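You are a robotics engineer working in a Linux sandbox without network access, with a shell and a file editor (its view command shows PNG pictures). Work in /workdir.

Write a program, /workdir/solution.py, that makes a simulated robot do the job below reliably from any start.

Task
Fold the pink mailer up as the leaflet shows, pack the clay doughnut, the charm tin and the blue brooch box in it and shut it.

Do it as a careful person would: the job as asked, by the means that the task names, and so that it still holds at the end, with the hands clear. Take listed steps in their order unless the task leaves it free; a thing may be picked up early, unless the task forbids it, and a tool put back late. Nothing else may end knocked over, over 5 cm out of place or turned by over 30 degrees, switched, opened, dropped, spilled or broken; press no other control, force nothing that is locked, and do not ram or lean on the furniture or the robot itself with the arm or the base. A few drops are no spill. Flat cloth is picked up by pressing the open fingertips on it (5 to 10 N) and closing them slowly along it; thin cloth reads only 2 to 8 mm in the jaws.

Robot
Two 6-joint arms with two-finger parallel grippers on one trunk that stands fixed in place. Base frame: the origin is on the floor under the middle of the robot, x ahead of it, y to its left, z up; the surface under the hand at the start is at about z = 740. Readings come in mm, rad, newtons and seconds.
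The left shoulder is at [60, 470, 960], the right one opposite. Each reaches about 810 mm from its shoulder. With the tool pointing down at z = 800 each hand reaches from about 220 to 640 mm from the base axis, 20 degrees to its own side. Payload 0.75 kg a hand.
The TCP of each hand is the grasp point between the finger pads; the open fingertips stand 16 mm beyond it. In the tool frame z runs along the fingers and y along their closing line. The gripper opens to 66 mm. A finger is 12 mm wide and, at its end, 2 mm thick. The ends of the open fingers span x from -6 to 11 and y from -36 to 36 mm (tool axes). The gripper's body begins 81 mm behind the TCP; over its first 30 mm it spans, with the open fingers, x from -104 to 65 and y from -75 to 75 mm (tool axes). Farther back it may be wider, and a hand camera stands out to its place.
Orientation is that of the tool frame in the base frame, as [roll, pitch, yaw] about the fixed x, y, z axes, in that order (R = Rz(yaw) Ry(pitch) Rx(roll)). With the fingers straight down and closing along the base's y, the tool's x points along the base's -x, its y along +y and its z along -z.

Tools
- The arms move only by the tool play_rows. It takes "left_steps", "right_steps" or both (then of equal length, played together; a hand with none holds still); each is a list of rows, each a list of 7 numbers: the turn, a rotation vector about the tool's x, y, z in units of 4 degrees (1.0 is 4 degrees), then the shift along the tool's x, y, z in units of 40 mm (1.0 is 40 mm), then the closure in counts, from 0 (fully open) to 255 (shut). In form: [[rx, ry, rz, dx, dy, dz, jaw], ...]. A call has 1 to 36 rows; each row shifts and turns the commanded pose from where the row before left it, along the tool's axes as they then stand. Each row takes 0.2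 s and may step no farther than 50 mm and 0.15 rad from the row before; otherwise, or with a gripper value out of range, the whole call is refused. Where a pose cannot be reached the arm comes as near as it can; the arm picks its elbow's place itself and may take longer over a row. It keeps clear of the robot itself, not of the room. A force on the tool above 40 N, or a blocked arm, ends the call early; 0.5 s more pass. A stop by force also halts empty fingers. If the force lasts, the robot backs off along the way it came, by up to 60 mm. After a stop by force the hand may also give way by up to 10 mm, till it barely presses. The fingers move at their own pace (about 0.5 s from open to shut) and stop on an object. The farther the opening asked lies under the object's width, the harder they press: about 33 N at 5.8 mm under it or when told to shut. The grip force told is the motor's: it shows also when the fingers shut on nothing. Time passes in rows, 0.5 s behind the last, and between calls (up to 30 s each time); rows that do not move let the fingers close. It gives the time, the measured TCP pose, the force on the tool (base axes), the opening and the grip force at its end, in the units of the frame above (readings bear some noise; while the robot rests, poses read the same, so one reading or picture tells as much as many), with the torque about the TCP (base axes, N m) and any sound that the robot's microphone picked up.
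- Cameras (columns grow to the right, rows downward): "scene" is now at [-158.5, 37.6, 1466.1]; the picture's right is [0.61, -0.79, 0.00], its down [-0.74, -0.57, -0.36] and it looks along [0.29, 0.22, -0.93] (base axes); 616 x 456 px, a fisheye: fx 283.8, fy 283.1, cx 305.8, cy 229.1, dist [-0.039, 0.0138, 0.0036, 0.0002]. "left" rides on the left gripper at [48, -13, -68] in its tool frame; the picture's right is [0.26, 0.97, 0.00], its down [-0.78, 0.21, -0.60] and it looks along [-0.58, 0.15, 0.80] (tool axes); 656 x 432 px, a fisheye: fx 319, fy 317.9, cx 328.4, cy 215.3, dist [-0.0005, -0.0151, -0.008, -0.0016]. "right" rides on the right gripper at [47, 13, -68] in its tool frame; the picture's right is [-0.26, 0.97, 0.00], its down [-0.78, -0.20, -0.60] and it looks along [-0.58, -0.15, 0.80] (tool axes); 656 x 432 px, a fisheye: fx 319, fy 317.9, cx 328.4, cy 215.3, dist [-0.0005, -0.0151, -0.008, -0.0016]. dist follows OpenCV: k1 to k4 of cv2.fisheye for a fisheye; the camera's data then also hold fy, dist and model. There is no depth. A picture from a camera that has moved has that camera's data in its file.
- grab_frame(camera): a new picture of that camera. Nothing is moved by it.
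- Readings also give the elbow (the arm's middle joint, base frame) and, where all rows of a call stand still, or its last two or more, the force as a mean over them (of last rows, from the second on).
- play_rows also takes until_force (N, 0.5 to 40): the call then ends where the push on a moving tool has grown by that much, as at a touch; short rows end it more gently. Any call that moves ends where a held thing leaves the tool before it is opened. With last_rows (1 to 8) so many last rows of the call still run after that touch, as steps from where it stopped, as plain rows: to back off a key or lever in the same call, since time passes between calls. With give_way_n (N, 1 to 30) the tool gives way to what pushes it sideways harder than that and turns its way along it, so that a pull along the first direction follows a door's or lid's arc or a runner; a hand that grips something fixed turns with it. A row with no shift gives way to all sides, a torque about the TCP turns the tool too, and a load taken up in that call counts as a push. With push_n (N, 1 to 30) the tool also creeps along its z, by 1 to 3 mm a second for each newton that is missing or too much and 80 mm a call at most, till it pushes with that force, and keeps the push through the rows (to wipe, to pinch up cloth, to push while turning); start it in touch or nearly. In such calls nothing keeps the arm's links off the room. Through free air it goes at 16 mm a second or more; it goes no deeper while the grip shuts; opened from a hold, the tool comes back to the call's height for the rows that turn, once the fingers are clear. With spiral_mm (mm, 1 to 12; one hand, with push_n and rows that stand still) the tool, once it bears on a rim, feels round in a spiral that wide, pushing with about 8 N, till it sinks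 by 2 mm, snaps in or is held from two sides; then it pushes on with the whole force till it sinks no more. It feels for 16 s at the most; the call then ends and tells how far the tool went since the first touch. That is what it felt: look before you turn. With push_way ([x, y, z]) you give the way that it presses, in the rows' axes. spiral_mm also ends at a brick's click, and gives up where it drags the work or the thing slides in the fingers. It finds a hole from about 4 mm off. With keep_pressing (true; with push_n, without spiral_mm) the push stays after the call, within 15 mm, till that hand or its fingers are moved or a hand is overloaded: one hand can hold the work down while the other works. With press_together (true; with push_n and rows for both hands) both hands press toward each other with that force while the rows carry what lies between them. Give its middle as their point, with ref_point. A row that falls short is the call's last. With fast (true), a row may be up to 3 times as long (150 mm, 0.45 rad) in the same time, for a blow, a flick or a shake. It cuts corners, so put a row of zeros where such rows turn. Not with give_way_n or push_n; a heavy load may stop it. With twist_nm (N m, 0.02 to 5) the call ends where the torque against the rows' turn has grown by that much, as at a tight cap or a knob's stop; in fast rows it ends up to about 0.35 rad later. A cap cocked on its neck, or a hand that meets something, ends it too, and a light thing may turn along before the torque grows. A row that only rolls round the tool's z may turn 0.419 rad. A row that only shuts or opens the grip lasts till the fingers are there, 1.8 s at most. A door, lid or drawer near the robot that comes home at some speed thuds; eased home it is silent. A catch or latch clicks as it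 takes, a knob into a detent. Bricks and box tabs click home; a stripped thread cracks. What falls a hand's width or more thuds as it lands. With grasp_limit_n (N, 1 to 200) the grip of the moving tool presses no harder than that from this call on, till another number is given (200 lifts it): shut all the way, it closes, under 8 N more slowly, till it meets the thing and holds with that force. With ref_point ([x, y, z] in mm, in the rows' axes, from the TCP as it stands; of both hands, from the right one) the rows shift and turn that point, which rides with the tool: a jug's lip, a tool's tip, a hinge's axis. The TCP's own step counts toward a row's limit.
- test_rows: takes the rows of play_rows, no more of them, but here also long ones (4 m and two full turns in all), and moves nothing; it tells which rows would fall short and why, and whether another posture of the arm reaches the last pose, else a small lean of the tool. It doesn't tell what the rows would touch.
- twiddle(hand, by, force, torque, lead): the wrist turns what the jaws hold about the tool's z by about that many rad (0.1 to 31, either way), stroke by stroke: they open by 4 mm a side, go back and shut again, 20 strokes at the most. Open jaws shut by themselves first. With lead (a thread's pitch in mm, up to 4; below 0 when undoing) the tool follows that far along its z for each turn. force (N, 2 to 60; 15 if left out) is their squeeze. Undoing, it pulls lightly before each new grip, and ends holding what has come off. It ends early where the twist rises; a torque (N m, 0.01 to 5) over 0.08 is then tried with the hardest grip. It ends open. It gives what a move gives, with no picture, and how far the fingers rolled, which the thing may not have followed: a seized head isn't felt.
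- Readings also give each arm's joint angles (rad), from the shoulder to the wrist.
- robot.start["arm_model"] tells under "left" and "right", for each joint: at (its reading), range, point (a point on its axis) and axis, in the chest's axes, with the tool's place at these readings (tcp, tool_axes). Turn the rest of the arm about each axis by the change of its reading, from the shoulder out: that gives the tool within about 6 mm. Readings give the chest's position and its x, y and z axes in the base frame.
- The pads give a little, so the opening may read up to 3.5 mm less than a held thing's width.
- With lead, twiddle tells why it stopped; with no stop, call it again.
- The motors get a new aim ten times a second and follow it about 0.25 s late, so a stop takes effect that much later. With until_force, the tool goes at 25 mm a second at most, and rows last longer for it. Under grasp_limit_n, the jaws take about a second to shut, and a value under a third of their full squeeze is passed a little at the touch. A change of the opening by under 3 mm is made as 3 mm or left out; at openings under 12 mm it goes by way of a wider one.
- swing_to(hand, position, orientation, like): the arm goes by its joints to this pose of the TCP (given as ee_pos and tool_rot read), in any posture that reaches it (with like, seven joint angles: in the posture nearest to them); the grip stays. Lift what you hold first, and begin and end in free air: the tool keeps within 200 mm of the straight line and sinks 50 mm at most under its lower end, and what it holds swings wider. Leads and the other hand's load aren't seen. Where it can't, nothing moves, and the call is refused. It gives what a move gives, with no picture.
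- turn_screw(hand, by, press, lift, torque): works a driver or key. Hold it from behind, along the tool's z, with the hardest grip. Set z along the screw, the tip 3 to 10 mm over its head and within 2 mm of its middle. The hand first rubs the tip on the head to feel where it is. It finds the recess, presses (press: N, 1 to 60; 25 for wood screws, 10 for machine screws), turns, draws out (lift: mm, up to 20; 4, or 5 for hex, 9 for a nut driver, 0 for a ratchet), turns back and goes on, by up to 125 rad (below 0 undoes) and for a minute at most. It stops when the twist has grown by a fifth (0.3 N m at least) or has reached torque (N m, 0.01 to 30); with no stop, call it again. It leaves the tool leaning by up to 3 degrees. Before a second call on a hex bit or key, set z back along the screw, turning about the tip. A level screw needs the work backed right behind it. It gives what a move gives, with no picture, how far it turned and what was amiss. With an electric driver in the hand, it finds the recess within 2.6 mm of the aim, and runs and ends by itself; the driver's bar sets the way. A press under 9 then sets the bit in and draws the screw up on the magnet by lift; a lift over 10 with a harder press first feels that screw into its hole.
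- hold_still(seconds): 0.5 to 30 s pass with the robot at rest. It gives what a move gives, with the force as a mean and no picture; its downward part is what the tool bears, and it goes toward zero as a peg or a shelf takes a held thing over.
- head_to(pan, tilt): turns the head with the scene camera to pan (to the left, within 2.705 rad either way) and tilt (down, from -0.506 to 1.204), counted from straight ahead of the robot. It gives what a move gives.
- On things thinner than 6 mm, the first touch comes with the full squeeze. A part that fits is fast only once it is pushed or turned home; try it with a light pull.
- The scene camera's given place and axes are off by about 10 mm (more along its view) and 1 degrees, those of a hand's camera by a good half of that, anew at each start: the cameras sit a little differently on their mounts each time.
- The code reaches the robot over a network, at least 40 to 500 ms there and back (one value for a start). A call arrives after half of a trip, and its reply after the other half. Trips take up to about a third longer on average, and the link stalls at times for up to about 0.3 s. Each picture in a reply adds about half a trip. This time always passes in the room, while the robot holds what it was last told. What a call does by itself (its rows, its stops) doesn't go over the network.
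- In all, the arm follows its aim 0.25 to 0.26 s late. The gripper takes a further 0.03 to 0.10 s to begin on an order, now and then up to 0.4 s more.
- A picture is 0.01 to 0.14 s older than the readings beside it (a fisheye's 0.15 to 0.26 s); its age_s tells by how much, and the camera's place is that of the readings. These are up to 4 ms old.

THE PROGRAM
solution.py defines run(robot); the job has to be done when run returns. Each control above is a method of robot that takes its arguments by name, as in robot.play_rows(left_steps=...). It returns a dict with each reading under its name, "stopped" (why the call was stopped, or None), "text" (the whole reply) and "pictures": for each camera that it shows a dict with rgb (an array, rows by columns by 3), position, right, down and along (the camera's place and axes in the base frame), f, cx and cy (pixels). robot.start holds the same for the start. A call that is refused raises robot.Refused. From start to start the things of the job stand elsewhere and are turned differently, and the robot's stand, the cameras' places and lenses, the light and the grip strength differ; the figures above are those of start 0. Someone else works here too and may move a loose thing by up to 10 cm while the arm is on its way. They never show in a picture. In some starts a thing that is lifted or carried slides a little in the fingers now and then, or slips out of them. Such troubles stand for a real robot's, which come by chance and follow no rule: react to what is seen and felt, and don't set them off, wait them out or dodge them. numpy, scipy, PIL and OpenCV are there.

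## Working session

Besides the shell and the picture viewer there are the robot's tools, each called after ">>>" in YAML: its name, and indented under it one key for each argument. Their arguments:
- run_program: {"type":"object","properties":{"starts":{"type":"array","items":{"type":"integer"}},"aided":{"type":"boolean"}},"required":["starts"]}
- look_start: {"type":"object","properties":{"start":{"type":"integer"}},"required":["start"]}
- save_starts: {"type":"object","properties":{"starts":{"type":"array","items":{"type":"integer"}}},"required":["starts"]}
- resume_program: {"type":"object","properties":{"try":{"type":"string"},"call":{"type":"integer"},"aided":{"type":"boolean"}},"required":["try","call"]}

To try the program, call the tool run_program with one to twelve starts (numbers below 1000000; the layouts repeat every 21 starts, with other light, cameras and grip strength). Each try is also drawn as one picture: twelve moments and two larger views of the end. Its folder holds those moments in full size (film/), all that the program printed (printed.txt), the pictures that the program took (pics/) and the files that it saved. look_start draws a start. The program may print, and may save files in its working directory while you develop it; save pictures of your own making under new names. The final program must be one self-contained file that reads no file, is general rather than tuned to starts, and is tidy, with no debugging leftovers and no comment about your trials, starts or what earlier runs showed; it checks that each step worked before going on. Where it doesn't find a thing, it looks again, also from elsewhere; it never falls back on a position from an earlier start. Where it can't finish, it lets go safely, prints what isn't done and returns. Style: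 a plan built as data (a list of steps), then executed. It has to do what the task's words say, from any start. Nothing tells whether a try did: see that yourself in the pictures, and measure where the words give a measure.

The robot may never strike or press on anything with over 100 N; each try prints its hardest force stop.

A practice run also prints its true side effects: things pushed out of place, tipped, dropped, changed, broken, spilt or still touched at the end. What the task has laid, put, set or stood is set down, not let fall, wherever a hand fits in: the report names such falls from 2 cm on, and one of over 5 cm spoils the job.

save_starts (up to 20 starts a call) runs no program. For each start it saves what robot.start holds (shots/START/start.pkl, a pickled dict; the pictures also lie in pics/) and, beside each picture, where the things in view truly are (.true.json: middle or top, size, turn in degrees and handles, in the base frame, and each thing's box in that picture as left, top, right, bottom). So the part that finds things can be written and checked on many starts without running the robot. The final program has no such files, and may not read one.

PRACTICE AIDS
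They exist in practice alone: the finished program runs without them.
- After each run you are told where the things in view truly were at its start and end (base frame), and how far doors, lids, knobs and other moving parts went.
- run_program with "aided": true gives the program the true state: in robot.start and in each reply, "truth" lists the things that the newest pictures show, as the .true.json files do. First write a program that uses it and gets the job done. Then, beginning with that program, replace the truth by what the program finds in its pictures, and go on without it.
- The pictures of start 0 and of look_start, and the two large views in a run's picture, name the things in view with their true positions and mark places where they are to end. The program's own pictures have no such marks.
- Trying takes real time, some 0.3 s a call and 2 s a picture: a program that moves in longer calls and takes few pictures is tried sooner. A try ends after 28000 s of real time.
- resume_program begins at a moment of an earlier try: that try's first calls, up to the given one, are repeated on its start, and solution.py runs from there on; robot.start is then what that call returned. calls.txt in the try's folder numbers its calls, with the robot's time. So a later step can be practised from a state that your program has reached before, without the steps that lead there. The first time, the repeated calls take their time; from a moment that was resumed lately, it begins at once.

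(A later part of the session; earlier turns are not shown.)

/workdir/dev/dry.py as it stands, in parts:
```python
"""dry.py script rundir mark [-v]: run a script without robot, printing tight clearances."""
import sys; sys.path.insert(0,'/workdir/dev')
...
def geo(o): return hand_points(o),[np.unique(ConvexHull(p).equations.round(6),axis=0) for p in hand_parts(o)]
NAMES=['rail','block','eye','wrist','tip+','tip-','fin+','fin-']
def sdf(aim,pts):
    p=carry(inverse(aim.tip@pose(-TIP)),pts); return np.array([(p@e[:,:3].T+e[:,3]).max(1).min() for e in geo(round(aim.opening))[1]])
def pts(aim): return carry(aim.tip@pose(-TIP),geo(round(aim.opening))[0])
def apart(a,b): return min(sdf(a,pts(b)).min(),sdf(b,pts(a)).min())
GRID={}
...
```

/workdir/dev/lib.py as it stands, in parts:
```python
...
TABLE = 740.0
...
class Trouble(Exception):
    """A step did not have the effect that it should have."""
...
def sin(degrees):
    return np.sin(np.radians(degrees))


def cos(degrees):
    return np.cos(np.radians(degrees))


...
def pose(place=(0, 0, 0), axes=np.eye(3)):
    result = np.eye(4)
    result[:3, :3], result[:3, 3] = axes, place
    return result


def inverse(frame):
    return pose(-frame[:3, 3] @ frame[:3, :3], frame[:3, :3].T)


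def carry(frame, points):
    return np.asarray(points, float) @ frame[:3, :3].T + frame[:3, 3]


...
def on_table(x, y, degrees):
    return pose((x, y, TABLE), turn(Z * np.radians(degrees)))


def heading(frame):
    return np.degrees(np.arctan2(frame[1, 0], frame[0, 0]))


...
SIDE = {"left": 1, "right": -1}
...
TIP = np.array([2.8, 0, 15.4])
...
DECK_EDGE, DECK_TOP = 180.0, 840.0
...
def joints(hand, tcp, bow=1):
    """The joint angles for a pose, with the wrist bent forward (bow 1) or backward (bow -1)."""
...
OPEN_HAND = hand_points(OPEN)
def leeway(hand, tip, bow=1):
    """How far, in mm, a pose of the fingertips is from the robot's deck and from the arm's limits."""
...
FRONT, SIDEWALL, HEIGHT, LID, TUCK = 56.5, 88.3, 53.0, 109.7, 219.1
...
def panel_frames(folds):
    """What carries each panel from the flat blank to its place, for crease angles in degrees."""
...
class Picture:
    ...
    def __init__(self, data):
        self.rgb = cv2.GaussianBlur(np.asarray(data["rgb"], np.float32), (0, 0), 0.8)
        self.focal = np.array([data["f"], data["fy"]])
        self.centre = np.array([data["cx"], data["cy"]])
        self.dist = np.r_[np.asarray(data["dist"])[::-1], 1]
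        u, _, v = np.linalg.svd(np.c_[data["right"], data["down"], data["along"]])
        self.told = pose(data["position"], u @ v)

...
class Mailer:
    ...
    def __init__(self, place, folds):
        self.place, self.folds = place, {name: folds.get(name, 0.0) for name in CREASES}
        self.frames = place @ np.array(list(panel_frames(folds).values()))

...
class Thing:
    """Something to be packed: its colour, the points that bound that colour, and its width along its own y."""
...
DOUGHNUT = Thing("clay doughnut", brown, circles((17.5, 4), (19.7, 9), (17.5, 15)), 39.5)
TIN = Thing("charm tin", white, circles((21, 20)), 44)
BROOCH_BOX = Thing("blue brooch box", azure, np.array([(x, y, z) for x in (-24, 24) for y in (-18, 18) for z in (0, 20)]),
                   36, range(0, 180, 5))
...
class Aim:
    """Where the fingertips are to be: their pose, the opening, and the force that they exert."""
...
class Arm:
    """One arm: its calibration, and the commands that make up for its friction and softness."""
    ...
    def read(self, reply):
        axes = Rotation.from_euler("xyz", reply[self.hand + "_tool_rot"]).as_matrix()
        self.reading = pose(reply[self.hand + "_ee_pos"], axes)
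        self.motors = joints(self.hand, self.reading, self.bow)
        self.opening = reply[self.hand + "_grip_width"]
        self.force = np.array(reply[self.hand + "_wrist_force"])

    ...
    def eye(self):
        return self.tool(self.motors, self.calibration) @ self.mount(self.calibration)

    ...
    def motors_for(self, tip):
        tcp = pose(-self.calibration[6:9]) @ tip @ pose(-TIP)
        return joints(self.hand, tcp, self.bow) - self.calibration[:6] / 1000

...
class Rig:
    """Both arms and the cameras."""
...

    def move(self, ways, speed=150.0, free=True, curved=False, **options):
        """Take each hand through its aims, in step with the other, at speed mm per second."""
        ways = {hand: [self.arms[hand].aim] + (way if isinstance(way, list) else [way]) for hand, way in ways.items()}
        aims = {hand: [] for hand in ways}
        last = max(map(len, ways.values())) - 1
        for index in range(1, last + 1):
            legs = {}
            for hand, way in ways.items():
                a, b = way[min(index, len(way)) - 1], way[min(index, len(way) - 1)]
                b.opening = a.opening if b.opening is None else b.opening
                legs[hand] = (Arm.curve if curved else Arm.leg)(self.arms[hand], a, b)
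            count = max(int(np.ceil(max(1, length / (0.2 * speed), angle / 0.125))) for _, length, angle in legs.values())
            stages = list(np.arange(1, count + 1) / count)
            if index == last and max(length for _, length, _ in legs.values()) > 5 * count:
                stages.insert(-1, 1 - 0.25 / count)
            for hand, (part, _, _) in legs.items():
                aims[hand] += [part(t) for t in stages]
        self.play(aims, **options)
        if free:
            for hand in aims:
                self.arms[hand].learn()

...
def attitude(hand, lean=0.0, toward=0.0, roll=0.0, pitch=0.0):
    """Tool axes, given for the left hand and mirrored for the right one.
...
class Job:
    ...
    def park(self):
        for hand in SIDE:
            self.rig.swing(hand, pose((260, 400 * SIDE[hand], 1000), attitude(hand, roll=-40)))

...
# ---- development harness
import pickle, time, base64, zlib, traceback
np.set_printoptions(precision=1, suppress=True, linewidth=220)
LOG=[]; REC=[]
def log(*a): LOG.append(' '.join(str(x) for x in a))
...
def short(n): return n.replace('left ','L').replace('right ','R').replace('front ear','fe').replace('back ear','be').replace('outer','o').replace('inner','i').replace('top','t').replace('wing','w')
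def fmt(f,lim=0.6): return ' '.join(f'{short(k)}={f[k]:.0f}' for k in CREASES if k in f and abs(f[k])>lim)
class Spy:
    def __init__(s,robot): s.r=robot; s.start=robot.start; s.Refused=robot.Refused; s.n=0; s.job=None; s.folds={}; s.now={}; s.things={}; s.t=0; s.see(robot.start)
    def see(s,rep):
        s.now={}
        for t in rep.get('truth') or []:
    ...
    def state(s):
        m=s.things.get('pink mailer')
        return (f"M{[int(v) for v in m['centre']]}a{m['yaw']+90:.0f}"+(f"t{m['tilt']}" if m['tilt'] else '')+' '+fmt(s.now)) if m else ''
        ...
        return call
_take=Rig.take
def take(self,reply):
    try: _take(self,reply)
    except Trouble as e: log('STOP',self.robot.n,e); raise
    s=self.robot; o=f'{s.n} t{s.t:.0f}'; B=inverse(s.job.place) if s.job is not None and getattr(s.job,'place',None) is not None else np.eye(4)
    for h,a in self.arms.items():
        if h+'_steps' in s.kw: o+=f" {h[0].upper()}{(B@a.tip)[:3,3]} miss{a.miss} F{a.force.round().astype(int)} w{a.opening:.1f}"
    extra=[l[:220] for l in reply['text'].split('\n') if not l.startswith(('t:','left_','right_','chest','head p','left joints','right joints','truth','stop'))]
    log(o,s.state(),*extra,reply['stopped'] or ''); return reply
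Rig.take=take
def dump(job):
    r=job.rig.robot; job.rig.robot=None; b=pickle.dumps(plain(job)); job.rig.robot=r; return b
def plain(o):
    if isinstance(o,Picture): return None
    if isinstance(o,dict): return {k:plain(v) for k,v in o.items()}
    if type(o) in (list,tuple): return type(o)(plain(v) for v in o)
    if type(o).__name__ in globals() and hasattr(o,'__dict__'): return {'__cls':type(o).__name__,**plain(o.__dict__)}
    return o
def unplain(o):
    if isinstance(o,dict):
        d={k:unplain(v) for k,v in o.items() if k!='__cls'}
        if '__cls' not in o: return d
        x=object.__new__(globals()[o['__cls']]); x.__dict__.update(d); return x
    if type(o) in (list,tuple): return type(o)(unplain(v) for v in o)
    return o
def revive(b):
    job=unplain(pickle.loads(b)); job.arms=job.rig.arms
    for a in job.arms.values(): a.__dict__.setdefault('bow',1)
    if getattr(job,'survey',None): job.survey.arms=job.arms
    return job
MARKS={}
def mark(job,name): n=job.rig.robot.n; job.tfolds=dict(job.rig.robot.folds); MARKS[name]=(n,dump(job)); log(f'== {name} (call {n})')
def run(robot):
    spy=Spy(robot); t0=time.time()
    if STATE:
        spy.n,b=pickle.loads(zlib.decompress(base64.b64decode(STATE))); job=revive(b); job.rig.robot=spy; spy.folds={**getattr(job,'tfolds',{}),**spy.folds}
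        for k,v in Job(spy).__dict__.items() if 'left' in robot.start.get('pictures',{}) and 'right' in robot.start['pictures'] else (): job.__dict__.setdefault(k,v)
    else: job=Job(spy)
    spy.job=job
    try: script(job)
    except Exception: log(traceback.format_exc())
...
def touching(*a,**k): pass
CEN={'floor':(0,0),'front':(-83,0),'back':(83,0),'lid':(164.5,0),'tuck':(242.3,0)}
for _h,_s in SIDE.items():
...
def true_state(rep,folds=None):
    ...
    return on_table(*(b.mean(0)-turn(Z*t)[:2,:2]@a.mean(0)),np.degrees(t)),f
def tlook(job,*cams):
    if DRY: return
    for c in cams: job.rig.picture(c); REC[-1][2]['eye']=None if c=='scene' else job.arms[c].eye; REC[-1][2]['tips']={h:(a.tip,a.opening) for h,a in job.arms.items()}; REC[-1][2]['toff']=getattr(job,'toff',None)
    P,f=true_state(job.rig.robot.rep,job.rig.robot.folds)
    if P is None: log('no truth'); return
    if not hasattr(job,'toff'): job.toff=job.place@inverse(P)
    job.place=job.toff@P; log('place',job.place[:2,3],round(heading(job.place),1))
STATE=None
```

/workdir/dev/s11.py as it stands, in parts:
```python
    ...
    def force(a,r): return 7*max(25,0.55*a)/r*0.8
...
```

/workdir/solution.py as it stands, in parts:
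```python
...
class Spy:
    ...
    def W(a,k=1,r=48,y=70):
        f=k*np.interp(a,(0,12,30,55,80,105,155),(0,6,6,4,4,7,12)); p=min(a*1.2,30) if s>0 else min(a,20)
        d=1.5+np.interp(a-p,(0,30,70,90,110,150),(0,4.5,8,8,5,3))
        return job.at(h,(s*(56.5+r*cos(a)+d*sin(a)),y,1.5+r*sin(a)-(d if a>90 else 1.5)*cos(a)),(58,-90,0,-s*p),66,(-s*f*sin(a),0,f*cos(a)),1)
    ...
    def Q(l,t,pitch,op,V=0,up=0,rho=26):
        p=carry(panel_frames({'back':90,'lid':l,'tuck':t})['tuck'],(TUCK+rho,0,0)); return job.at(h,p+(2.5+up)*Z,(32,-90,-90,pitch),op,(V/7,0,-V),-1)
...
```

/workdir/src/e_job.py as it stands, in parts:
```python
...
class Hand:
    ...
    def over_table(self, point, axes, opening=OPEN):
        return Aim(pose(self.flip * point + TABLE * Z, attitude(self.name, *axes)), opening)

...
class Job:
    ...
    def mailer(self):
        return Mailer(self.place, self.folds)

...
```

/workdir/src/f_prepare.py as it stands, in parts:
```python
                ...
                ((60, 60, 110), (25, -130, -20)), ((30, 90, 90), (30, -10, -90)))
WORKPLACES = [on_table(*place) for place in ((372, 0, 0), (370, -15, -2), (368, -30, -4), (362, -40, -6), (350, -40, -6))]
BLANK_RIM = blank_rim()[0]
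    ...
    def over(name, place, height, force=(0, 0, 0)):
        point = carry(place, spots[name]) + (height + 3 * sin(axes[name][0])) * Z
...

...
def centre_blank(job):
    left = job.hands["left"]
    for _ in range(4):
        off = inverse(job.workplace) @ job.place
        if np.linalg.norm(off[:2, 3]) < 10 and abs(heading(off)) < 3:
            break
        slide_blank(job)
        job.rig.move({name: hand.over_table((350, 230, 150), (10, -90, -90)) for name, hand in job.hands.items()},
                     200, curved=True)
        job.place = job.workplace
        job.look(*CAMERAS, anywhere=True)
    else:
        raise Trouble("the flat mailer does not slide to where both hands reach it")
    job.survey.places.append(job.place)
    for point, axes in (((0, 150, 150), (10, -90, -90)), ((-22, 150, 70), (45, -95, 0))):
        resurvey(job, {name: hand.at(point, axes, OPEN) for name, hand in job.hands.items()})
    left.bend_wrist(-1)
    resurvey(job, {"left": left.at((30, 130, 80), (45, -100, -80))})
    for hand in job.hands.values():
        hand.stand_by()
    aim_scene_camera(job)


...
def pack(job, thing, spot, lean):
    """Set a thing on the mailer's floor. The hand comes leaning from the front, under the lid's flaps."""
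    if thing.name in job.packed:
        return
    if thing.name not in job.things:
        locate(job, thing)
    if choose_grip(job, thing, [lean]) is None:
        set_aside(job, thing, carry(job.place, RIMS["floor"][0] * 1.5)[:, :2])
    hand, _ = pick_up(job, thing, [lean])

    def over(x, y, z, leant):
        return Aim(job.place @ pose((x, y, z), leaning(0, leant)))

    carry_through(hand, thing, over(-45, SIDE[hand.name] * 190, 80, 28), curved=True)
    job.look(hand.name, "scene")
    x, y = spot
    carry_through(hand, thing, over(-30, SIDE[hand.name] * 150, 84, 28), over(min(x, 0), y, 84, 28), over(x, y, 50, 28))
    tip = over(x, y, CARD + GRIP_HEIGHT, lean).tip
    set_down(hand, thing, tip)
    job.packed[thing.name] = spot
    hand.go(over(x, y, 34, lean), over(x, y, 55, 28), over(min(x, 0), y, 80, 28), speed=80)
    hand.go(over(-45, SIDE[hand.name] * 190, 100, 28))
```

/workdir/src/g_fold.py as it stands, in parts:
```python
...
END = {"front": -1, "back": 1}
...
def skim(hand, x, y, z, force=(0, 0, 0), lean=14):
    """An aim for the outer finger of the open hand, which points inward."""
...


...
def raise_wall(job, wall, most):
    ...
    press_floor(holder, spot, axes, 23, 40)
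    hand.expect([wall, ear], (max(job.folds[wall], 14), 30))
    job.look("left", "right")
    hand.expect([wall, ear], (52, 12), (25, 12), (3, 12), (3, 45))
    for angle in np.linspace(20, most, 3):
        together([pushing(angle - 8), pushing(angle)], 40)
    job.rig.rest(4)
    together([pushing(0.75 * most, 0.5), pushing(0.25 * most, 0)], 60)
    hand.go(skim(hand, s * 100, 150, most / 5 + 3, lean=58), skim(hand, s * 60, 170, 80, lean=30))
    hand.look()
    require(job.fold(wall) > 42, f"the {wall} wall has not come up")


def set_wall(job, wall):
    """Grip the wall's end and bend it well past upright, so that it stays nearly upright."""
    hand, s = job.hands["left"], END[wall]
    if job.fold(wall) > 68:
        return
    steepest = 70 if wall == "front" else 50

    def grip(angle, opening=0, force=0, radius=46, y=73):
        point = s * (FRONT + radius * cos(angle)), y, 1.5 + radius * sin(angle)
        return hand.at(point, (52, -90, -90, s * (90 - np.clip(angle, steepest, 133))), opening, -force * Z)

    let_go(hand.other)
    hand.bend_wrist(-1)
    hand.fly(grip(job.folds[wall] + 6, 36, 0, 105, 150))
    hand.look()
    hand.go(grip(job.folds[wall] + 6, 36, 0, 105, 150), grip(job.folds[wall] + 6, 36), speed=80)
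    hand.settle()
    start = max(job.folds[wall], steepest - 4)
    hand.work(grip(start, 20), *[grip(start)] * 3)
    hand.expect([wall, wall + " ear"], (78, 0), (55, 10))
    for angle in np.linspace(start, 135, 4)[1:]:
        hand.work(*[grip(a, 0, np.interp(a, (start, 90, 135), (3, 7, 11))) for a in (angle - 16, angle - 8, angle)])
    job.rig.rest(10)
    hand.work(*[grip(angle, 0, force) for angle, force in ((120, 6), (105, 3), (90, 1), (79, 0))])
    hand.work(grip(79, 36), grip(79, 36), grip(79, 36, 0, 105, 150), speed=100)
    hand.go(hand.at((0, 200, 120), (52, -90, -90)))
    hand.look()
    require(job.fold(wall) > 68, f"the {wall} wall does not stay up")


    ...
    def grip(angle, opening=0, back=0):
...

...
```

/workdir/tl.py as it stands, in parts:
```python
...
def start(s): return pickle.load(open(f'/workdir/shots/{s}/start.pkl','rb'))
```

```bash
cd /workdir; du -sh runs; df -h /workdir | tail -1; python3 - <<'EOF'
s=open('dev/dbg.py').read()
a=s.index('_take=Rig.take'); b=s.index("CEN={'floor'"); c=s.index('def tlook')
mid='''_take=Rig.take
def take(self,reply):
    s=self.robot
    try: _take(self,reply)
    except Trouble as e: log('STOP',s.n,e); raise
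    o=f'{s.n} t{s.t:.0f} {where()}'; B=inverse(s.job.place) if s.job is not None and s.job.place is not None else np.eye(4)
    for h,a in self.arms.items():
        if h+'_steps' in s.kw: o+=f" {h[0].upper()}{(B@a.tip)[:3,3]} m{a.miss} F{a.force.round().astype(int)} w{a.opening:.1f}"
    log(o,s.state(),reply.get('heard') or '',reply['stopped'] or ''); return reply
Rig.take=take
def where():
    f=sys._getframe(1)
    while f and (f.f_code.co_name in ('take','play','move','go','work','fly','rest','settle','look','look2','fold','<lambda>','carry_through','together','swing','view','picture','require','init2','search2')): f=f.f_back
    return f'{f.f_code.co_name}:{f.f_lineno-f.f_code.co_firstlineno}'
def init2(self,*a): Exception.__init__(self,*a); log('TROUBLE',JOB[0].rig.robot.n,where(),*a,'|',JOB[0].rig.robot.state())
Trouble.__init__=init2
JOB=[]
_look=Job.look; _fit=Job.fit
def fit2(self,*a): f=_fit(self,*a); FITS.append(f); return f
Job.fit=fit2; FITS=[]
def look2(self,*cams,**k):
    FITS.clear(); s=self.rig.robot; n0=s.n; LOOKS[n0+1]=dump(self,True)
    try: _look(self,*cams,**k)
    finally:
        P,f=true_state(s.rep,s.folds); F=max(FITS[1:] or FITS,key=lambda f:f.score); e=inverse(P)@F.mailer.place if P is not None else np.full((4,4),np.nan)
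        log(f'LOOK {n0+1} {where()}',''.join(c[0] for c in cams),*[f'{x.support[0]:.0f}/{x.support[1]}~{x.doubt[:2].max():.1f}' for x in FITS],'err',np.r_[e[:2,3],heading(e)],fmt({c:F.mailer.folds[c]-s.now[c] for c in s.now},5))
Job.look=look2; LOOKS={}
_view=Job.view
def view2(self,c): v=_view(self,c); REC[-1][2]['eye']=v.eye; return v
Job.view=view2
_search=Thing.search
def search2(self,picture,eye,area,cell):
    F=_search(self,picture,eye,area,cell)
    if JOB:
        s=JOB[0].rig.robot; t=s.things.get(self.name)
        if t: log(f'FIND {s.n} {where()} {self.name[:7]} c{cell} true',t['centre'],t['yaw'],t['tilt'],*[f"{f[:2,3]-t['centre'][:2]} {(heading(f)-t['yaw']+90)%180-90:.0f} {sc:.2f};" for f,sc in zip(F[:2],self.scores)])
    return F
Thing.search=search2
def dump(job,light=False):
    d={k:v for k,v in job.__dict__.items() if k not in ('rig','hands','survey')}
    return pickle.dumps(plain(dict(job=d,arms=job.rig.arms,holding={h:x.holding for h,x in job.hands.items()},survey=None if light or job.survey is None else {k:v for k,v in job.survey.__dict__.items() if k!='arms'})))
def plain(o):
    if isinstance(o,dict): return {k:plain(v) for k,v in o.items() if k!='rgb'}
    if type(o) in (list,tuple): return type(o)(plain(v) for v in o)
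    if type(o).__name__ in ('Arm','Aim','Picture'): return {'__cls':type(o).__name__,**plain(o.__dict__)}
    return o
def unplain(o):
    if isinstance(o,dict):
        d={k:unplain(v) for k,v in o.items() if k!='__cls'}
        if '__cls' not in o: return d
        x=object.__new__(globals()[o['__cls']]); x.__dict__.update(d); return x
    if type(o) in (list,tuple): return type(o)(unplain(v) for v in o)
    return o
def revive(b,robot=None):
    d=unplain(pickle.loads(b)); keep=Arm.__init__; Arm.__init__=lambda self,h,s:self.__dict__.update(d['arms'][h].__dict__)
    job=Job(robot or type('R',(),{'start':None})); Arm.__init__=keep; job.__dict__.update(d['job'])
    for h,x in d['holding'].items(): job.hands[h].holding=x
    if d['survey']: job.survey=object.__new__(Survey); job.survey.__dict__.update(d['survey'],arms=job.rig.arms)
    return job
MARKS={}
def key(rep): return tuple(np.round([*rep['left_ee_pos'],*rep['right_ee_pos']]))
_carry_out=carry_out
class Enough(Exception): pass
def carry_out(job,action,*a):
    i=next((i for i,p in enumerate(FULL) if p[1:]==(action,*a)),None); s=job.rig.robot
    if i is not None:
        MARKS[i]=(s.n,dump(job),key(s.last),dict(s.folds),i); log(f'== {i} {FULL[i][0]} (call {s.n}, t{s.t:.0f})',s.state())
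        if i>=UNTIL: raise Enough
    return _carry_out(job,action,*a)
_run=run; FULL=list(PLAN)
def run(robot):
    spy=Spy(robot); t0=time.time(); keep=Job
    if STATE:
        spy.n,b,_,f,i=min(pickle.loads(zlib.decompress(base64.b64decode(STATE))),key=lambda m:np.abs(np.subtract(m[2],key(robot.start))).sum())
        job=revive(b,spy); spy.folds={**f,**spy.folds}; PLAN[:]=FULL[i:]
    else: job=Job(spy)
    spy.job=job; JOB[:]=[job]; globals()['Job']=type('J',(),{'__new__':lambda *a:job,'recover':keep.recover}); globals()['print']=lambda *a:log('PRINT',*a)
    try: _run(spy)
    except Enough: pass
    except Exception: log('ERROR',traceback.format_exc())
    log('END',f't{spy.t:.0f}',spy.state(),*[f"{n[:7]}{[int(v) for v in carry(inverse(job.place),t['centre'])]}t{t['tilt']}" for n,t in spy.things.items() if 'mailer' not in n and job.place is not None],'real',round(time.time()-t0),'cpu',round(time.process_time()))
    open('log.txt','w').write('\\n'.join(LOG)+'\\n'); pickle.dump(MARKS,open('marks.pkl','wb')); pickle.dump(LOOKS,open('looks.pkl','wb'))
    for n,name,kw,rep in REC:
        for p in rep.get('pictures',{}).values(): p['rgb']=cv2.imencode('.jpg',np.asarray(p['rgb']),[cv2.IMWRITE_JPEG_QUALITY,96,cv2.IMWRITE_JPEG_SAMPLING_FACTOR,cv2.IMWRITE_JPEG_SAMPLING_FACTOR_444])[1]
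    pickle.dump(REC,open('rec.pkl','wb'))
'''
s=s[:a]+mid+s[b:c]
s=s.replace('import pickle, time,','import sys, pickle, time,').replace("        s.now={}\n        for t in","        s.now={}\n        if 'left_ee_pos' in rep: s.last=rep\n        for t in")
open('dev/dbg.py','w').write(s)
EOF
cat > build.py <<'EOF'
"""build.py final | build.py [until] [rundir:step ...] [patch.py]: dev solution = src/*.py + harness (optionally resuming at steps)."""
import sys,glob,pickle,base64,zlib
s=''.join(open(f).read() for f in sorted(glob.glob('/workdir/src/*.py'))); M=[]; until=99; patch=''
if sys.argv[1:]==['final']:
    s=''.join(l for l in s.splitlines(True) if not l.strip().startswith(('self.support =','self.last =','self.scores =')))
    open('/workdir/solution.py','w').write(s); sys.exit()
for a in sys.argv[1:]:
    if ':' in a: d,i=a.split(':'); M.append(pickle.load(open(f'/workdir/runs/{d}/marks.pkl','rb'))[int(i)]); print(d,'resume at call',M[-1][0])
    elif a.endswith('.py'): patch+=open(a).read()
    else: until=int(a)
st=base64.b64encode(zlib.compress(pickle.dumps(M))).decode() if M else None
lib=s+patch+open('/workdir/dev/dbg.py').read()
open('/workdir/dev/lib.py','w').write(lib+'STATE=None; UNTIL=99\n')
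open('/workdir/solution.py','w').write(lib+f'STATE={st!r}; UNTIL={until}\n')
compile(open('/workdir/solution.py').read(),'s','exec')
EOF
python3 - <<'EOF'
s=open('/workdir/dev/dry.py').read()
a=s.index('def move(')
s=s[:a].replace('dry.py script rundir mark [-v]: run a script','dry.py x y heading first last [-r]: run the plan')+'''def near(job,aim):
    F=panel_frames(job.folds); out={}
    for n,g in GRID.items():
        d=sdf(aim,carry(job.place@F[n],g[::2]))-1.5; k=d.argmin(); out[short(n)+'/'+NAMES[k][:3]]=d[k]
    return out
LOW=[]
def move(self,ways,speed=150,free=True,curved=False,**o):
    ways={h:[self.arms[h].aim]+(w if isinstance(w,list) else [w]) for h,w in ways.items()}; W={}
    def low(k,v): W[k]=min(W.get(k,1e9),v)
    for i in range(1,max(map(len,ways.values()))):
        legs={}
        for h,w in ways.items():
            a,b=w[min(i,len(w))-1],w[min(i,len(w)-1)]; b.opening=a.opening if b.opening is None else b.opening
            legs[h]=(Arm.curve if curved else Arm.leg)(self.arms[h],a,b)
        n=int(max(max(l/14,a/0.2) for _,l,a in legs.values()))+1
        for t in np.arange(1,n+1)/n:
            for h,l in legs.items():
                a=self.arms[h].aim=l[0](t); self.arms[h].motors=self.arms[h].motors_for(a.tip); self.arms[h].opening=a.opening; low(h[0]+'lee',leeway(h,a.tip,self.arms[h].bow))
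                p=pts(a); low(h[0]+'tab',p[geo(round(a.opening))[0][:,2]<-30,2].min()-TABLE)
                if STEP[0]<23: LOW.append(p)
                if free and '-p' in sys.argv and job.hands[h].holding is None:
                    for k,v in near(job,a).items(): low(h[0]+':'+k,v+4)
            low('hands',apart(*[a.aim for a in self.arms.values()]))
    t={k:round(v-4*(':' in k)) for k,v in W.items() if v<9}
    if t: print(STEP[0],where(),*[f'{k}={v}' for k,v in t.items()])
def swing(self,h,tip,bow=None):
    a=self.arms[h]; a.bow=bow or a.bow; a.aim=Aim(tip,a.aim.opening); a.motors=a.motors_for(tip)
def look(self,*a,**k): self.outcomes.clear()
if __name__=='__main__':
    sys.path.insert(0,'/workdir'); from tl import start
    Rig.move=move; Rig.swing=swing; Rig.settle=Rig.rest=Rig.picture=lambda *a,**k:None; Job.look=look; lib.require=lambda *a:None; lib.look_closely=lambda *a:0
    job=Job(type('R',(),{'start':start(13),'n':0,'state':lambda:''})); JOB[:]=[job]; job.workplace=job.place=on_table(*map(float,sys.argv[1:4])); job.park(); STEP=[0]
    job.things={DOUGHNUT.name:on_table(420,-400,0),TIN.name:on_table(320,-400,0),BROOCH_BOX.name:on_table(560,355,-97)}
    out=sys.stdout
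    for i in range(4,int(sys.argv[5])+1):
        STEP[0]=i; sys.stdout=out if i>=int(sys.argv[4]) else open('/dev/null','w')
        if i==4 or '-r' in sys.argv:
            job.park()
            for h in job.hands.values(): h.holding=None; h.fly(h.over_table((330,job.place[1,3]*SIDE[h.name]+210,190),(15,-90,-70)))
        PLAN[i][1](job,*PLAN[i][2:])
    P=np.concatenate(LOW); Q=P[P[:,2]<TABLE+35]; print('low y',Q[:,1].min().round(),Q[:,1].max().round(),'x',Q[:,0].min().round(),Q[:,0].max().round(),'far',(P[:,0]-0.3*(P[:,2]-TABLE)).max().round())
'''
open('/workdir/dev/dry.py','w').write(s)
EOF
python3 build.py; time python3 dev/dry.py 372 0 0 4 26 -p
```

```text
930M	runs
/dev/vda        252G  2.7G   79G   4% /
4 raise_wall:37 l:Lbe/fin=-2
5 raise_wall:37 l:Lfe/fin=0 l:Lfe/tip=5
6 set_wall:13 llee=4
6 set_wall:15 llee=0
14 pinch_wall:10 l:front/tip=4
20 pinch_wall:10 r:front/tip=4
23 pack:16 r:tuck/eye=4
23 pack:20 r:tuck/eye=2
25 pack:16 llee=9
26 shut_lid:24 l:tuck/tip=4
low y -305.0 305.0 x 241.0 549.0 far 564.0
real	0m6.552s
user	0m6.512s
sys	0m0.214s
```

```bash
cd /workdir; python3 - <<'EOF'
s=open('src/g_fold.py').read()
s=s.replace("hand.go(skim(hand, s * 100, 150, most / 5 + 3, lean=58), skim(hand, s * 60, 170, 80, lean=30))","hand.go(skim(hand, s * 100, 170, most / 5 + 3, lean=58), skim(hand, s * 60, 180, 85, lean=30))")
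s=s.replace('''    hand.fly(grip(job.folds[wall] + 6, 36, 0, 105, 150))
    hand.look()
    hand.go(grip(job.folds[wall] + 6, 36, 0, 105, 150), grip(job.folds[wall] + 6, 36), speed=80)
''','''    hand.fly(grip(max(job.folds[wall], steepest) + 6, 36, 0, 105, 150))
    hand.look()
    angle = job.folds[wall] + 6
    hand.go(grip(max(angle, steepest + 6), 36, 0, 105, 150), grip(angle, 36, 0, 66, 99), grip(angle, 36), speed=80)
''')
open('src/g_fold.py','w').write(s)
s=open('src/f_prepare.py').read()
s=s.replace("over(min(x, 0), y, 84, 28), over(x, y, 50, 28))","over(-15, y, 84, 28), over(x, y, 42, 28))").replace("hand.go(over(x, y, 34, lean), over(x, y, 55, 28), over(min(x, 0), y, 80, 28), speed=80)","hand.go(over(x, y, 30, lean), over(x, y, 42, 28), over(-15, y, 80, 28), speed=80)")
open('src/f_prepare.py','w').write(s)
EOF
python3 build.py; for p in "364 0 0" "380 8 3" "368 -30 -4" "356 -40 -6" "372 -30 0"; do echo "== $p"; python3 dev/dry.py $p 4 18 | tr '\n' ';'; echo; done; echo retry; python3 dev/dry.py 372 0 0 4 26 -p -r | tr '\n' ';'
```

```text
== 364 0 0
6 set_wall:16 llee=0;6 set_wall:19 llee=6;low y -305.0 305.0 x 233.0 541.0 far 556.0;
== 380 8 3
4 press_floor:3 rlee=8;4 press_floor:3 rlee=5;6 set_wall:16 llee=3;low y -298.0 314.0 x 241.0 547.0 far 563.0;
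== 368 -30 -4
9 fold_ear:20 rlee=7;low y -336.0 276.0 x 236.0 557.0 far 572.0;
== 356 -40 -6
6 set_wall:16 llee=6;7 set_wall:19 llee=8;9 fold_ear:20 rlee=-13;9 fold_ear:23 rlee=6;low y -345.0 267.0 x 216.0 551.0 far 566.0;
== 372 -30 0
6 set_wall:16 llee=5;low y -335.0 275.0 x 241.0 549.0 far 564.0;
retry
4 raise_wall:37 l:Lbe/fin=-2;5 raise_wall:37 l:Lfe/fin=0 l:Lfe/tip=4;6 set_wall:16 llee=5;14 pinch_wall:10 l:front/tip=4;15 pinch_wall:10 l:front/tip=4;16 pinch_wall:10 l:front/tip=4;17 pinch_wall:10 l:front/tip=4;18 pinch_wall:10 l:front/tip=4;19 pinch_wall:10 l:front/tip=4;20 pinch_wall:10 r:front/tip=4;21 pinch_wall:10 r:front/tip=4;22 pinch_wall:10 r:front/tip=4;24 pack:16 rlee=8;24 pack:20 rlee=8;25 pack:16 llee=8;25 pack:20 llee=8;26 shut_lid:24 l:tuck/tip=4;low y -305.0 305.0 x 241.0 549.0 far 564.0;
```

```bash
cd /workdir; cat > /tmp/t.py <<'EOF'
import sys; sys.path.insert(0,'/workdir/dev')
from lib import *
def terms(hand,tip,bow):
    tcp = tip @ pose(-TIP); q, points = joints(hand, tcp, bow), carry(tcp, OPEN_HAND)
    return np.array([np.maximum(points[:, 0] - DECK_EDGE, points[:, 2] - DECK_TOP).min(),80 * (3 - abs(q[3])), 80 * (3 - abs(q[5])),150 * (abs(q[4]) - 0.08)]).round()
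for pl in ((372,0,0),(364,0,0),(372,0,-3)):
  for a,r,y in ((76,105,150),(58,66,99),(58,46,73),(62,60,99),(66,46,73)):
    print(pl,a,r,*[terms('left',on_table(*pl)@pose((-(FRONT+r*cos(a)),y,1.5+r*sin(a)),attitude('left',52,-90,-90,-(90-np.clip(a,st,133)))),-1) for st in (70,73)])
EOF
python3 /tmp/t.py
```

```text
(372, 0, 0) 76 105 [ 27. 152. 223.  84.] [ 27. 152. 223.  84.]
(372, 0, 0) 58 66 [  5. 193. 222.  91.] [  7. 185. 231.  88.]
(372, 0, 0) 58 46 [  8. 195. 222.  88.] [ 11. 188. 231.  86.]
(372, 0, 0) 62 60 [  8. 191. 223.  91.] [ 12. 184. 231.  89.]
(372, 0, 0) 66 46 [ 13. 192. 224.  86.] [ 17. 185. 233.  84.]
(364, 0, 0) 76 105 [ 26. 155. 225.  84.] [ 26. 155. 225.  84.]
(364, 0, 0) 58 66 [ -0. 195. 221.  92.] [  2. 189. 229.  89.]
(364, 0, 0) 58 46 [  2. 198. 221.  89.] [  5. 191. 229.  87.]
(364, 0, 0) 62 60 [  4. 193. 221.  92.] [  6. 187. 230.  89.]
(364, 0, 0) 66 46 [  6. 195. 222.  88.] [ 11. 188. 231.  85.]
(372, 0, -3) 76 105 [ 38. 141. 219.  90.] [ 38. 141. 219.  90.]
(372, 0, -3) 58 66 [ 11. 181. 226.  92.] [ 14. 174. 235.  90.]
(372, 0, -3) 58 46 [ 16. 184. 226.  90.] [ 19. 177. 235.  88.]
(372, 0, -3) 62 60 [ 15. 179. 227.  93.] [ 19. 172. 236.  91.]
(372, 0, -3) 66 46 [ 22. 182. 228.  88.] [ 25. 175. 237.  87.]
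```

```bash
cd /workdir; python3 - <<'EOF'
s=open('src/g_fold.py').read()
s=s.replace("steepest = 70 if","steepest = 72 if").replace("grip(angle, 36, 0, 66, 99)","grip(angle + 2, 36, 0, 62, 99)")
open('src/g_fold.py','w').write(s)
s=open('src/f_prepare.py').read()
s=s.replace("((372, 0, 0), (370, -15, -2), (368, -30, -4), (362, -40, -6), (350, -40, -6))","((374, -6, -2), (372, -22, -2), (370, -38, -3), (364, -50, -3))").replace("< 10 and abs(heading(off)) < 3:","< 8 and abs(heading(off)) < 2:")
open('src/f_prepare.py','w').write(s)
EOF
python3 build.py; python3 dev/dry.py 364 -50 -3 4 18 | tr '\n' ';'
cat > r.sh <<'EOF'
#!/bin/bash
# r.sh [n]: troubles and ends of the latest run(s)
n=${1:-$(ls /workdir/runs | tail -1 | cut -c1-3)}
for d in /workdir/runs/${n}*; do echo "# $(basename $d)"; awk '/^== /{s=$2} /^(TROUBLE|STOP|ERROR|END|[A-Za-z]*Error)/{print "s" s, $0}' $d/log.txt | sed -E 's/ +/ /g; s/\[ /[/g; s/, /,/g; s/TROUBLE //; s/ [LR](fe|be|o)=(89|90)//g; s/ [LR]t=8[0-4] [LR]i=9[5-9]//g' | cut -c1-${W:-210}; done
EOF
cat > l.sh <<'EOF'
#!/bin/bash
# l.sh rundir from to [folds regex]: log lines of those calls
python3 - "$@" <<'P'
import sys,re
n=0; keep=sys.argv[4] if len(sys.argv)>4 else '.*'
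for l in open(f'/workdir/runs/{sys.argv[1]}/log.txt'):
    m=re.match(r'(?:[A-Z]+ )?(\d+) ',l)
    if m: n=int(m[1])
    if int(sys.argv[2])<=n<=int(sys.argv[3]):
        l=re.sub(r' (\w+)=-?\d+',lambda m:m[0] if re.fullmatch(keep,m[1]) else '',l); l=re.sub(r'([LR])\[([^]]*)\]',lambda m:m[1]+','.join(f'{float(x):.0f}' for x in m[2].split()),l)
        l=re.sub(r' m\[([^]]*)\]',lambda m:' m'+','.join(f'{round(float(x))}' for x in m[1].split()),l); l=re.sub(r' t\d+ ',' ',l,1)
        print(re.sub(r'\s+',' ',l).replace('[ ','[').replace(', ',',')[:200])
P
EOF
chmod +x l.sh
```

```text
9 fold_ear:20 rlee=7;low y -356.0 256.0 x 236.0 550.0 far 565.0;
```

>>> run_program:
  starts: [0,13,20]
  aided: true

```text
start 0: the program ran to its end; ended at 769 s after 444 calls; force stops 0; side effects: none; picture: runs/047_start0/film.png
truly, at the start (base frame, mm): pink mailer middle [255.0, 162.0, 741.0], turned -64.0 degrees; clay doughnut middle [548.0, -24.0, 749.0], turned -55.0 degrees; pink mailer inside top [259.0, 163.0, 743.0], turned -64.0 degrees; charm tin middle [440.0, -124.0, 750.0], turned -18.0 degrees; blue brooch box middle [478.0, 368.0, 750.0], turned 169.0 degrees; pink mailer left lid wing middle [363.0, 320.0, 741.0], turned to 0.0 degrees (shut 90.0, open 0.0); pink mailer tuck flap middle [474.0, 266.0, 741.0], turned to -0.0 degrees (shut 90.0, open 0.0); pink mailer lid middle [404.0, 233.0, 741.0], turned to -0.0 degrees (shut 90.0, open 0.0); pink mailer left back ear middle [282.0, 296.0, 741.0], turned to 0.0 degrees (shut 90.0, open 0.0); pink mailer right inner wall middle [330.0, 5.0, 741.0], turned to 0.0 degrees (shut 90.0, open 0.0); pink mailer right wall top middle [318.0, 31.0, 741.0], turned to 0.0 degrees (shut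 90.0, open 0.0); pink mailer right front ear middle [229.0, 28.0, 741.0], turned to -0.0 degrees (shut 90.0, open 0.0); pink mailer right outer wall middle [305.0, 58.0, 741.0], turned to -0.0 degrees (shut 90.0, open 0.0); pink mailer back wall middle [330.0, 198.0, 741.0], turned to -0.0 degrees (shut 90.0, open 0.0); pink mailer right back ear middle [376.0, 98.0, 741.0], turned to 0.0 degrees (shut 90.0, open 0.0); pink mailer left wall top middle [193.0, 292.0, 741.0], turned to 0.0 degrees (shut 90.0, open 0.0)
truly, at the end (base frame, mm): pink mailer middle [376.0, -29.0, 741.0], turned -87.0 degrees; clay doughnut middle [315.0, -406.0, 749.0], turned -164.0 degrees; pink mailer inside top [380.0, -29.0, 743.0], turned -87.0 degrees; charm tin middle [414.0, -415.0, 750.0], turned -17.0 degrees; blue brooch box middle [479.0, 370.0, 750.0], turned 170.0 degrees; pink mailer right inner wall middle [386.0, -203.0, 743.0], turned to 0.3 degrees (shut 90.0, open 0.0); pink mailer right wall top middle [384.0, -174.0, 742.0], turned to 0.6 degrees (shut 90.0, open 0.0); pink mailer right lid wing middle [451.0, -121.0, 850.0], turned to 1.1 degrees (shut 90.0, open 0.0); pink mailer right front ear middle [350.0, -118.0, 766.0], turned to 85.6 degrees (shut 90.0, open 0.0); pink mailer right outer wall middle [383.0, -144.0, 742.0], turned to 0.6 degrees (shut 90.0, open 0.0); pink mailer left lid wing middle [440.0, 71.0, 850.0], turned to 0.0 degrees (shut 90.0, open 0.0); pink mailer right back ear middle [416.0, -116.0, 769.0], turned to 80.9 degrees (shut 90.0, open 0.0); pink mailer left wall top middle [371.0, 56.0, 795.0], turned to 76.9 degrees (shut 90.0, open 0.0); pink mailer left outer wall middle [371.0, 59.0, 768.0], turned to 89.6 degrees (shut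 90.0, open 0.0); pink mailer tuck flap middle [456.0, -24.0, 926.0], turned to -0.0 degrees (shut 90.0, open 0.0); pink mailer front wall middle [320.0, -32.0, 768.0], turned to 91.4 degrees (shut 90.0, open 0.0)
truly, parts that move: pink mailer left lid wing turns from 90 (shut) to 0 (open) degrees: 0 at the start, 0 to 0 on the way, 0 at the end; pink mailer tuck flap turns from 90 (shut) to 0 (open) degrees: -0 at the start, -0 to -0 on the way, -0 at the end; pink mailer lid turns from 90 (shut) to 0 (open) degrees: -0 at the start, -2.2 to 1.8 on the way, -0.8 at the end; pink mailer left back ear turns from 90 (shut) to 0 (open) degrees: 0 at the start, -4.6 to 140.7 on the way, 89.5 at the end; pink mailer right inner wall turns from 90 (shut) to 0 (open) degrees: 0 at the start, 0 to 0.3 on the way, 0.3 at the end; pink mailer right wall top turns from 90 (shut) to 0 (open) degrees: 0 at the start, -0.1 to 0.7 on the way, 0.6 at the end; pink mailer right front ear turns from 90 (shut) to 0 (open) degrees: -0 at the start, -6.2 to 154.1 on the way, 85.6 at the end; pink mailer right outer wall turns from 90 (shut) to 0 (open) degrees: -0 at the start, -0 to 5 on the way, 0.6 at the end

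start 13: the program ran to its end; ended at 1019 s after 590 calls; force stops 0; side effects: none; picture: runs/047_start13/film.png
truly, at the start (base frame, mm): pink mailer middle [334.0, 77.0, 741.0], turned -100.0 degrees; clay doughnut middle [431.0, -231.0, 749.0], turned 68.0 degrees; pink mailer inside top [338.0, 76.0, 743.0], turned -100.0 degrees; charm tin middle [610.0, -134.0, 750.0], turned -156.0 degrees; blue brooch box middle [458.0, 366.0, 750.0], turned 113.0 degrees; pink mailer left outer wall middle [354.0, 190.0, 741.0], turned to -0.0 degrees (shut 90.0, open 0.0); pink mailer left front ear middle [272.0, 198.0, 741.0], turned to -0.0 degrees (shut 90.0, open 0.0); pink mailer right inner wall middle [305.0, -95.0, 741.0], turned to 0.0 degrees (shut 90.0, open 0.0); pink mailer right wall top middle [310.0, -66.0, 741.0], turned to 0.0 degrees (shut 90.0, open 0.0); pink mailer left wall top middle [359.0, 219.0, 741.0], turned to 0.0 degrees (shut 90.0, open 0.0); pink mailer right outer wall middle [315.0, -37.0, 741.0], turned to -0.0 degrees (shut 90.0, open 0.0); pink mailer right back ear middle [396.0, -45.0, 741.0], turned to 0.0 degrees (shut 90.0, open 0.0); pink mailer front wall middle [253.0, 91.0, 741.0], turned to 0.0 degrees (shut 90.0, open 0.0); pink mailer left inner wall middle [364.0, 248.0, 741.0], turned to 0.0 degrees (shut 90.0, open 0.0); pink mailer left back ear middle [433.0, 171.0, 741.0], turned to 0.0 degrees (shut 90.0, open 0.0); pink mailer back wall middle [416.0, 63.0, 741.0], turned to -0.0 degrees (shut 90.0, open 0.0)
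truly, at the end (base frame, mm): pink mailer middle [379.0, 51.0, 741.0], turned -87.0 degrees; clay doughnut middle [404.0, 54.0, 752.0], turned -162.0 degrees; pink mailer inside top [383.0, 51.0, 743.0], turned -87.0 degrees; charm tin middle [323.0, -405.0, 750.0], turned 125.0 degrees; blue brooch box middle [458.0, 366.0, 750.0], turned 113.0 degrees; pink mailer left lid wing middle [410.0, 129.0, 850.0], turned to 93.6 degrees (shut 90.0, open 0.0); pink mailer left wall top middle [375.0, 136.0, 795.0], turned to 81.9 degrees (shut 90.0, open 0.0); pink mailer left outer wall middle [375.0, 140.0, 768.0], turned to 89.5 degrees (shut 90.0, open 0.0); pink mailer left inner wall middle [375.0, 132.0, 769.0], turned to 97.2 degrees (shut 90.0, open 0.0); pink mailer tuck flap middle [414.0, 53.0, 919.0], turned to 49.2 degrees (shut 90.0, open 0.0); pink mailer lid middle [433.0, 54.0, 849.0], turned to 1.3 degrees (shut 90.0, open 0.0); pink mailer front wall middle [322.0, 48.0, 768.0], turned to 89.5 degrees (shut 90.0, open 0.0); pink mailer right lid wing middle [418.0, -23.0, 850.0], turned to 92.8 degrees (shut 90.0, open 0.0); pink mailer right wall top middle [383.0, -34.0, 795.0], turned to 85.2 degrees (shut 90.0, open 0.0); pink mailer right front ear middle [351.0, -35.0, 767.0], turned to 89.5 degrees (shut 90.0, open 0.0)
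truly, parts that move: pink mailer left outer wall turns from 90 (shut) to 0 (open) degrees: -0 at the start, -2.5 to 90.5 on the way, 89.5 at the end; pink mailer left front ear turns from 90 (shut) to 0 (open) degrees: -0 at the start, -6.2 to 153.7 on the way, 89.5 at the end; pink mailer right inner wall turns from 90 (shut) to 0 (open) degrees: 0 at the start, 0 to 106 on the way, 94 at the end; pink mailer right wall top turns from 90 (shut) to 0 (open) degrees: 0 at the start, -0.1 to 98.3 on the way, 85.2 at the end; pink mailer left wall top turns from 90 (shut) to 0 (open) degrees: 0 at the start, 0 to 98.8 on the way, 81.9 at the end; pink mailer right outer wall turns from 90 (shut) to 0 (open) degrees: -0 at the start, -0 to 90.4 on the way, 89.5 at the end; pink mailer right back ear turns from 90 (shut) to 0 (open) degrees: 0 at the start, -0.8 to 166.6 on the way, 89.7 at the end; pink mailer front wall turns from 90 (shut) to 0 (open) degrees: 0 at the start, 0 to 138.9 on the way, 89.5 at the end

start 20: the program ran to its end; ended at 359 s after 232 calls; force stops 0; side effects: none; picture: runs/047_start20/film.png
truly, at the start (base frame, mm): pink mailer middle [327.0, 283.0, 741.0], turned -103.0 degrees; clay doughnut middle [481.0, -114.0, 749.0], turned 54.0 degrees; pink mailer inside top [331.0, 282.0, 743.0], turned -103.0 degrees; charm tin middle [531.0, 19.0, 750.0], turned -35.0 degrees; blue brooch box middle [550.0, 101.0, 750.0], turned -83.0 degrees; pink mailer left outer wall middle [353.0, 395.0, 741.0], turned to -0.0 degrees (shut 90.0, open 0.0); pink mailer left back ear middle [431.0, 372.0, 741.0], turned to 0.0 degrees (shut 90.0, open 0.0); pink mailer left wall top middle [359.0, 424.0, 741.0], turned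 to 0.0 degrees (shut 90.0, open 0.0); pink mailer back wall middle [408.0, 265.0, 741.0], turned to -0.0 degrees (shut 90.0, open 0.0); pink mailer left inner wall middle [366.0, 453.0, 741.0], turned to 0.0 degrees (shut 90.0, open 0.0); pink mailer left front ear middle [272.0, 408.0, 741.0], turned to -0.0 degrees (shut 90.0, open 0.0); pink mailer front wall middle [246.0, 302.0, 741.0], turned to 0.0 degrees (shut 90.0, open 0.0); pink mailer left lid wing middle [510.0, 340.0, 741.0], turned to 0.0 degrees (shut 90.0, open 0.0); pink mailer lid middle [487.0, 246.0, 741.0], turned to -0.0 degrees (shut 90.0, open 0.0); pink mailer right outer wall middle [301.0, 171.0, 741.0], turned to -0.0 degrees (shut 90.0, open 0.0); pink mailer right back ear middle [382.0, 158.0, 741.0], turned to 0.0 degrees (shut 90.0, open 0.0)
truly, at the end (base frame, mm): pink mailer middle [327.0, 283.0, 742.0], turned -103.0 degrees; clay doughnut middle [420.0, -415.0, 749.0], turned 69.0 degrees; pink mailer inside top [331.0, 282.0, 743.0], turned -103.0 degrees; charm tin middle [512.0, 449.0, 750.0], turned 50.0 degrees; blue brooch box middle [509.0, 379.0, 752.0], turned -31.0 degrees; pink mailer left front ear middle [271.0, 408.0, 742.0], turned to -0.0 degrees (shut 90.0, open 0.0); pink mailer left outer wall middle [352.0, 395.0, 742.0], turned to 0.0 degrees (shut 90.0, open 0.0); pink mailer front wall middle [246.0, 301.0, 742.0], turned to 0.0 degrees (shut 90.0, open 0.0); pink mailer left wall top middle [359.0, 424.0, 742.0], turned to -0.0 degrees (shut 90.0, open 0.0); pink mailer left inner wall middle [365.0, 453.0, 742.0], turned to -0.0 degrees (shut 90.0, open 0.0); pink mailer left back ear middle [431.0, 372.0, 742.0], turned to -0.0 degrees (shut 90.0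, open 0.0); pink mailer back wall middle [408.0, 265.0, 742.0], turned to 0.0 degrees (shut 90.0, open 0.0); pink mailer right front ear middle [223.0, 194.0, 742.0], turned to 0.0 degrees (shut 90.0, open 0.0); pink mailer right outer wall middle [301.0, 171.0, 741.0], turned to 0.0 degrees (shut 90.0, open 0.0); pink mailer left lid wing middle [510.0, 340.0, 742.0], turned to -0.0 degrees (shut 90.0, open 0.0); pink mailer right wall top middle [295.0, 142.0, 741.0], turned to -0.0 degrees (shut 90.0, open 0.0)
truly, parts that move: pink mailer left outer wall turns from 90 (shut) to 0 (open) degrees: -0 at the start, -0 to -0 on the way, 0 at the end; pink mailer left back ear turns from 90 (shut) to 0 (open) degrees: 0 at the start, 0 to 0 on the way, -0 at the end; pink mailer left wall top turns from 90 (shut) to 0 (open) degrees: 0 at the start, 0 to 0 on the way, -0 at the end; pink mailer back wall turns from 90 (shut) to 0 (open) degrees: -0 at the start, -0 to -0 on the way, 0 at the end; pink mailer left inner wall turns from 90 (shut) to 0 (open) degrees: 0 at the start, 0 to 0 on the way, -0 at the end; pink mailer left front ear turns from 90 (shut) to 0 (open) degrees: -0 at the start, -0 to -0 on the way, -0 at the end; pink mailer front wall turns from 90 (shut) to 0 (open) degrees: 0 at the start, 0 to 0 on the way, 0 at the end; pink mailer left lid wing turns from 90 (shut) to 0 (open) degrees: 0 at the start, 0 to 0 on the way, -0 at the end
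```

```bash
cd /workdir; ./r.sh
```

```text
# 047_start0
s2 39 look_closely:6 the charm tin is not where it was | M[255,162,741]a26 
s2 94 pick_up:21 the blue brooch box is not between the fingers | M[255,162,741]a26 
s13 336 roll_side:38 the tabs of the left wall have not clicked home | M[377,-14,741]a-1 Lt=76 Li=103 Rfe=91 Rw=1 Ro=1
s13 369 roll_side:38 the tabs of the left wall have not clicked home | M[376,-19,741]a0 Lt=76 Li=103 Rfe=99 Rbe=88 Rw=1 Ro=1
s13 402 roll_side:38 the tabs of the left wall have not clicked home | M[377,-23,741]a2 Lt=77 Li=102 Rfe=101 Rbe=80 Rw=1
s13 436 roll_side:38 the tabs of the left wall have not clicked home | M[376,-29,741]a3 Lt=77 Li=102 Rfe=101 Rbe=81 Rw=1
s13 END t769 M[376,-29,741]a3 Lt=77 Rfe=86 Rbe=81 Rw=1 clay do[-80,-381,9]t0 charm t[18,-394,10]t0 blue br[112,387,10]t0 real 762 cpu 39
# 047_start13
s2 41 pick_up:21 the clay doughnut is not between the fingers | M[334,77,741]a-10 
s2 63 pick_up:21 the clay doughnut is not between the fingers | M[334,77,741]a-10 
s23 476 pick_up:21 the clay doughnut is not between the fingers | M[378,50,741]a3 Lw=94 Rt=85 Ri=94
s23 494 pick_up:21 the clay doughnut is not between the fingers | M[378,50,741]a3 front=90 lid=1 tuck=49 Lw=94 Rw=93 Rt=85 Ri=94
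s24 530 pick_up:21 the charm tin is not between the fingers | M[379,51,741]a3 lid=1 tuck=49 Lw=94 Rw=93 Rt=85 Ri=94
s24 548 pick_up:21 the charm tin is not between the fingers | M[379,51,741]a3 lid=1 tuck=49 Lw=94 Rw=93 Rt=85 Ri=94
s24 566 pick_up:21 the charm tin is not between the fingers | M[379,51,741]a3 lid=1 tuck=49 Lw=94 Rw=93 Rt=85 Ri=94
s24 584 pick_up:21 the charm tin is not between the fingers | M[379,51,741]a3 lid=1 tuck=49 Lw=94 Rw=93 Rt=85 Ri=94
s24 END t1019 M[379,51,741]a3 front=90 lid=1 tuck=49 Lw=94 Rw=93 Rt=85 clay do[30,1,12]t0 charm t[-74,-452,10]t0 blue br[100,310,10]t0 real 1020 cpu 45
# 047_start20
s2 43 pick_up:21 the clay doughnut is not between the fingers | M[327,283,741]a-13 
s2 67 pick_up:21 the clay doughnut is not between the fingers | M[327,283,741]a-13 
s2 108 pick_up:21 the charm tin is not between the fingers | M[327,283,741]a-13 
s2 226 clear_workplace:10 the workplace does not get clear | M[327,283,742]a-13 
s2 END t359 M[327,283,742]a-13 clay do[250,-668,9]t0 charm t[158,195,10]t0 blue br[170,126,12]t5 real 295 cpu 41
```

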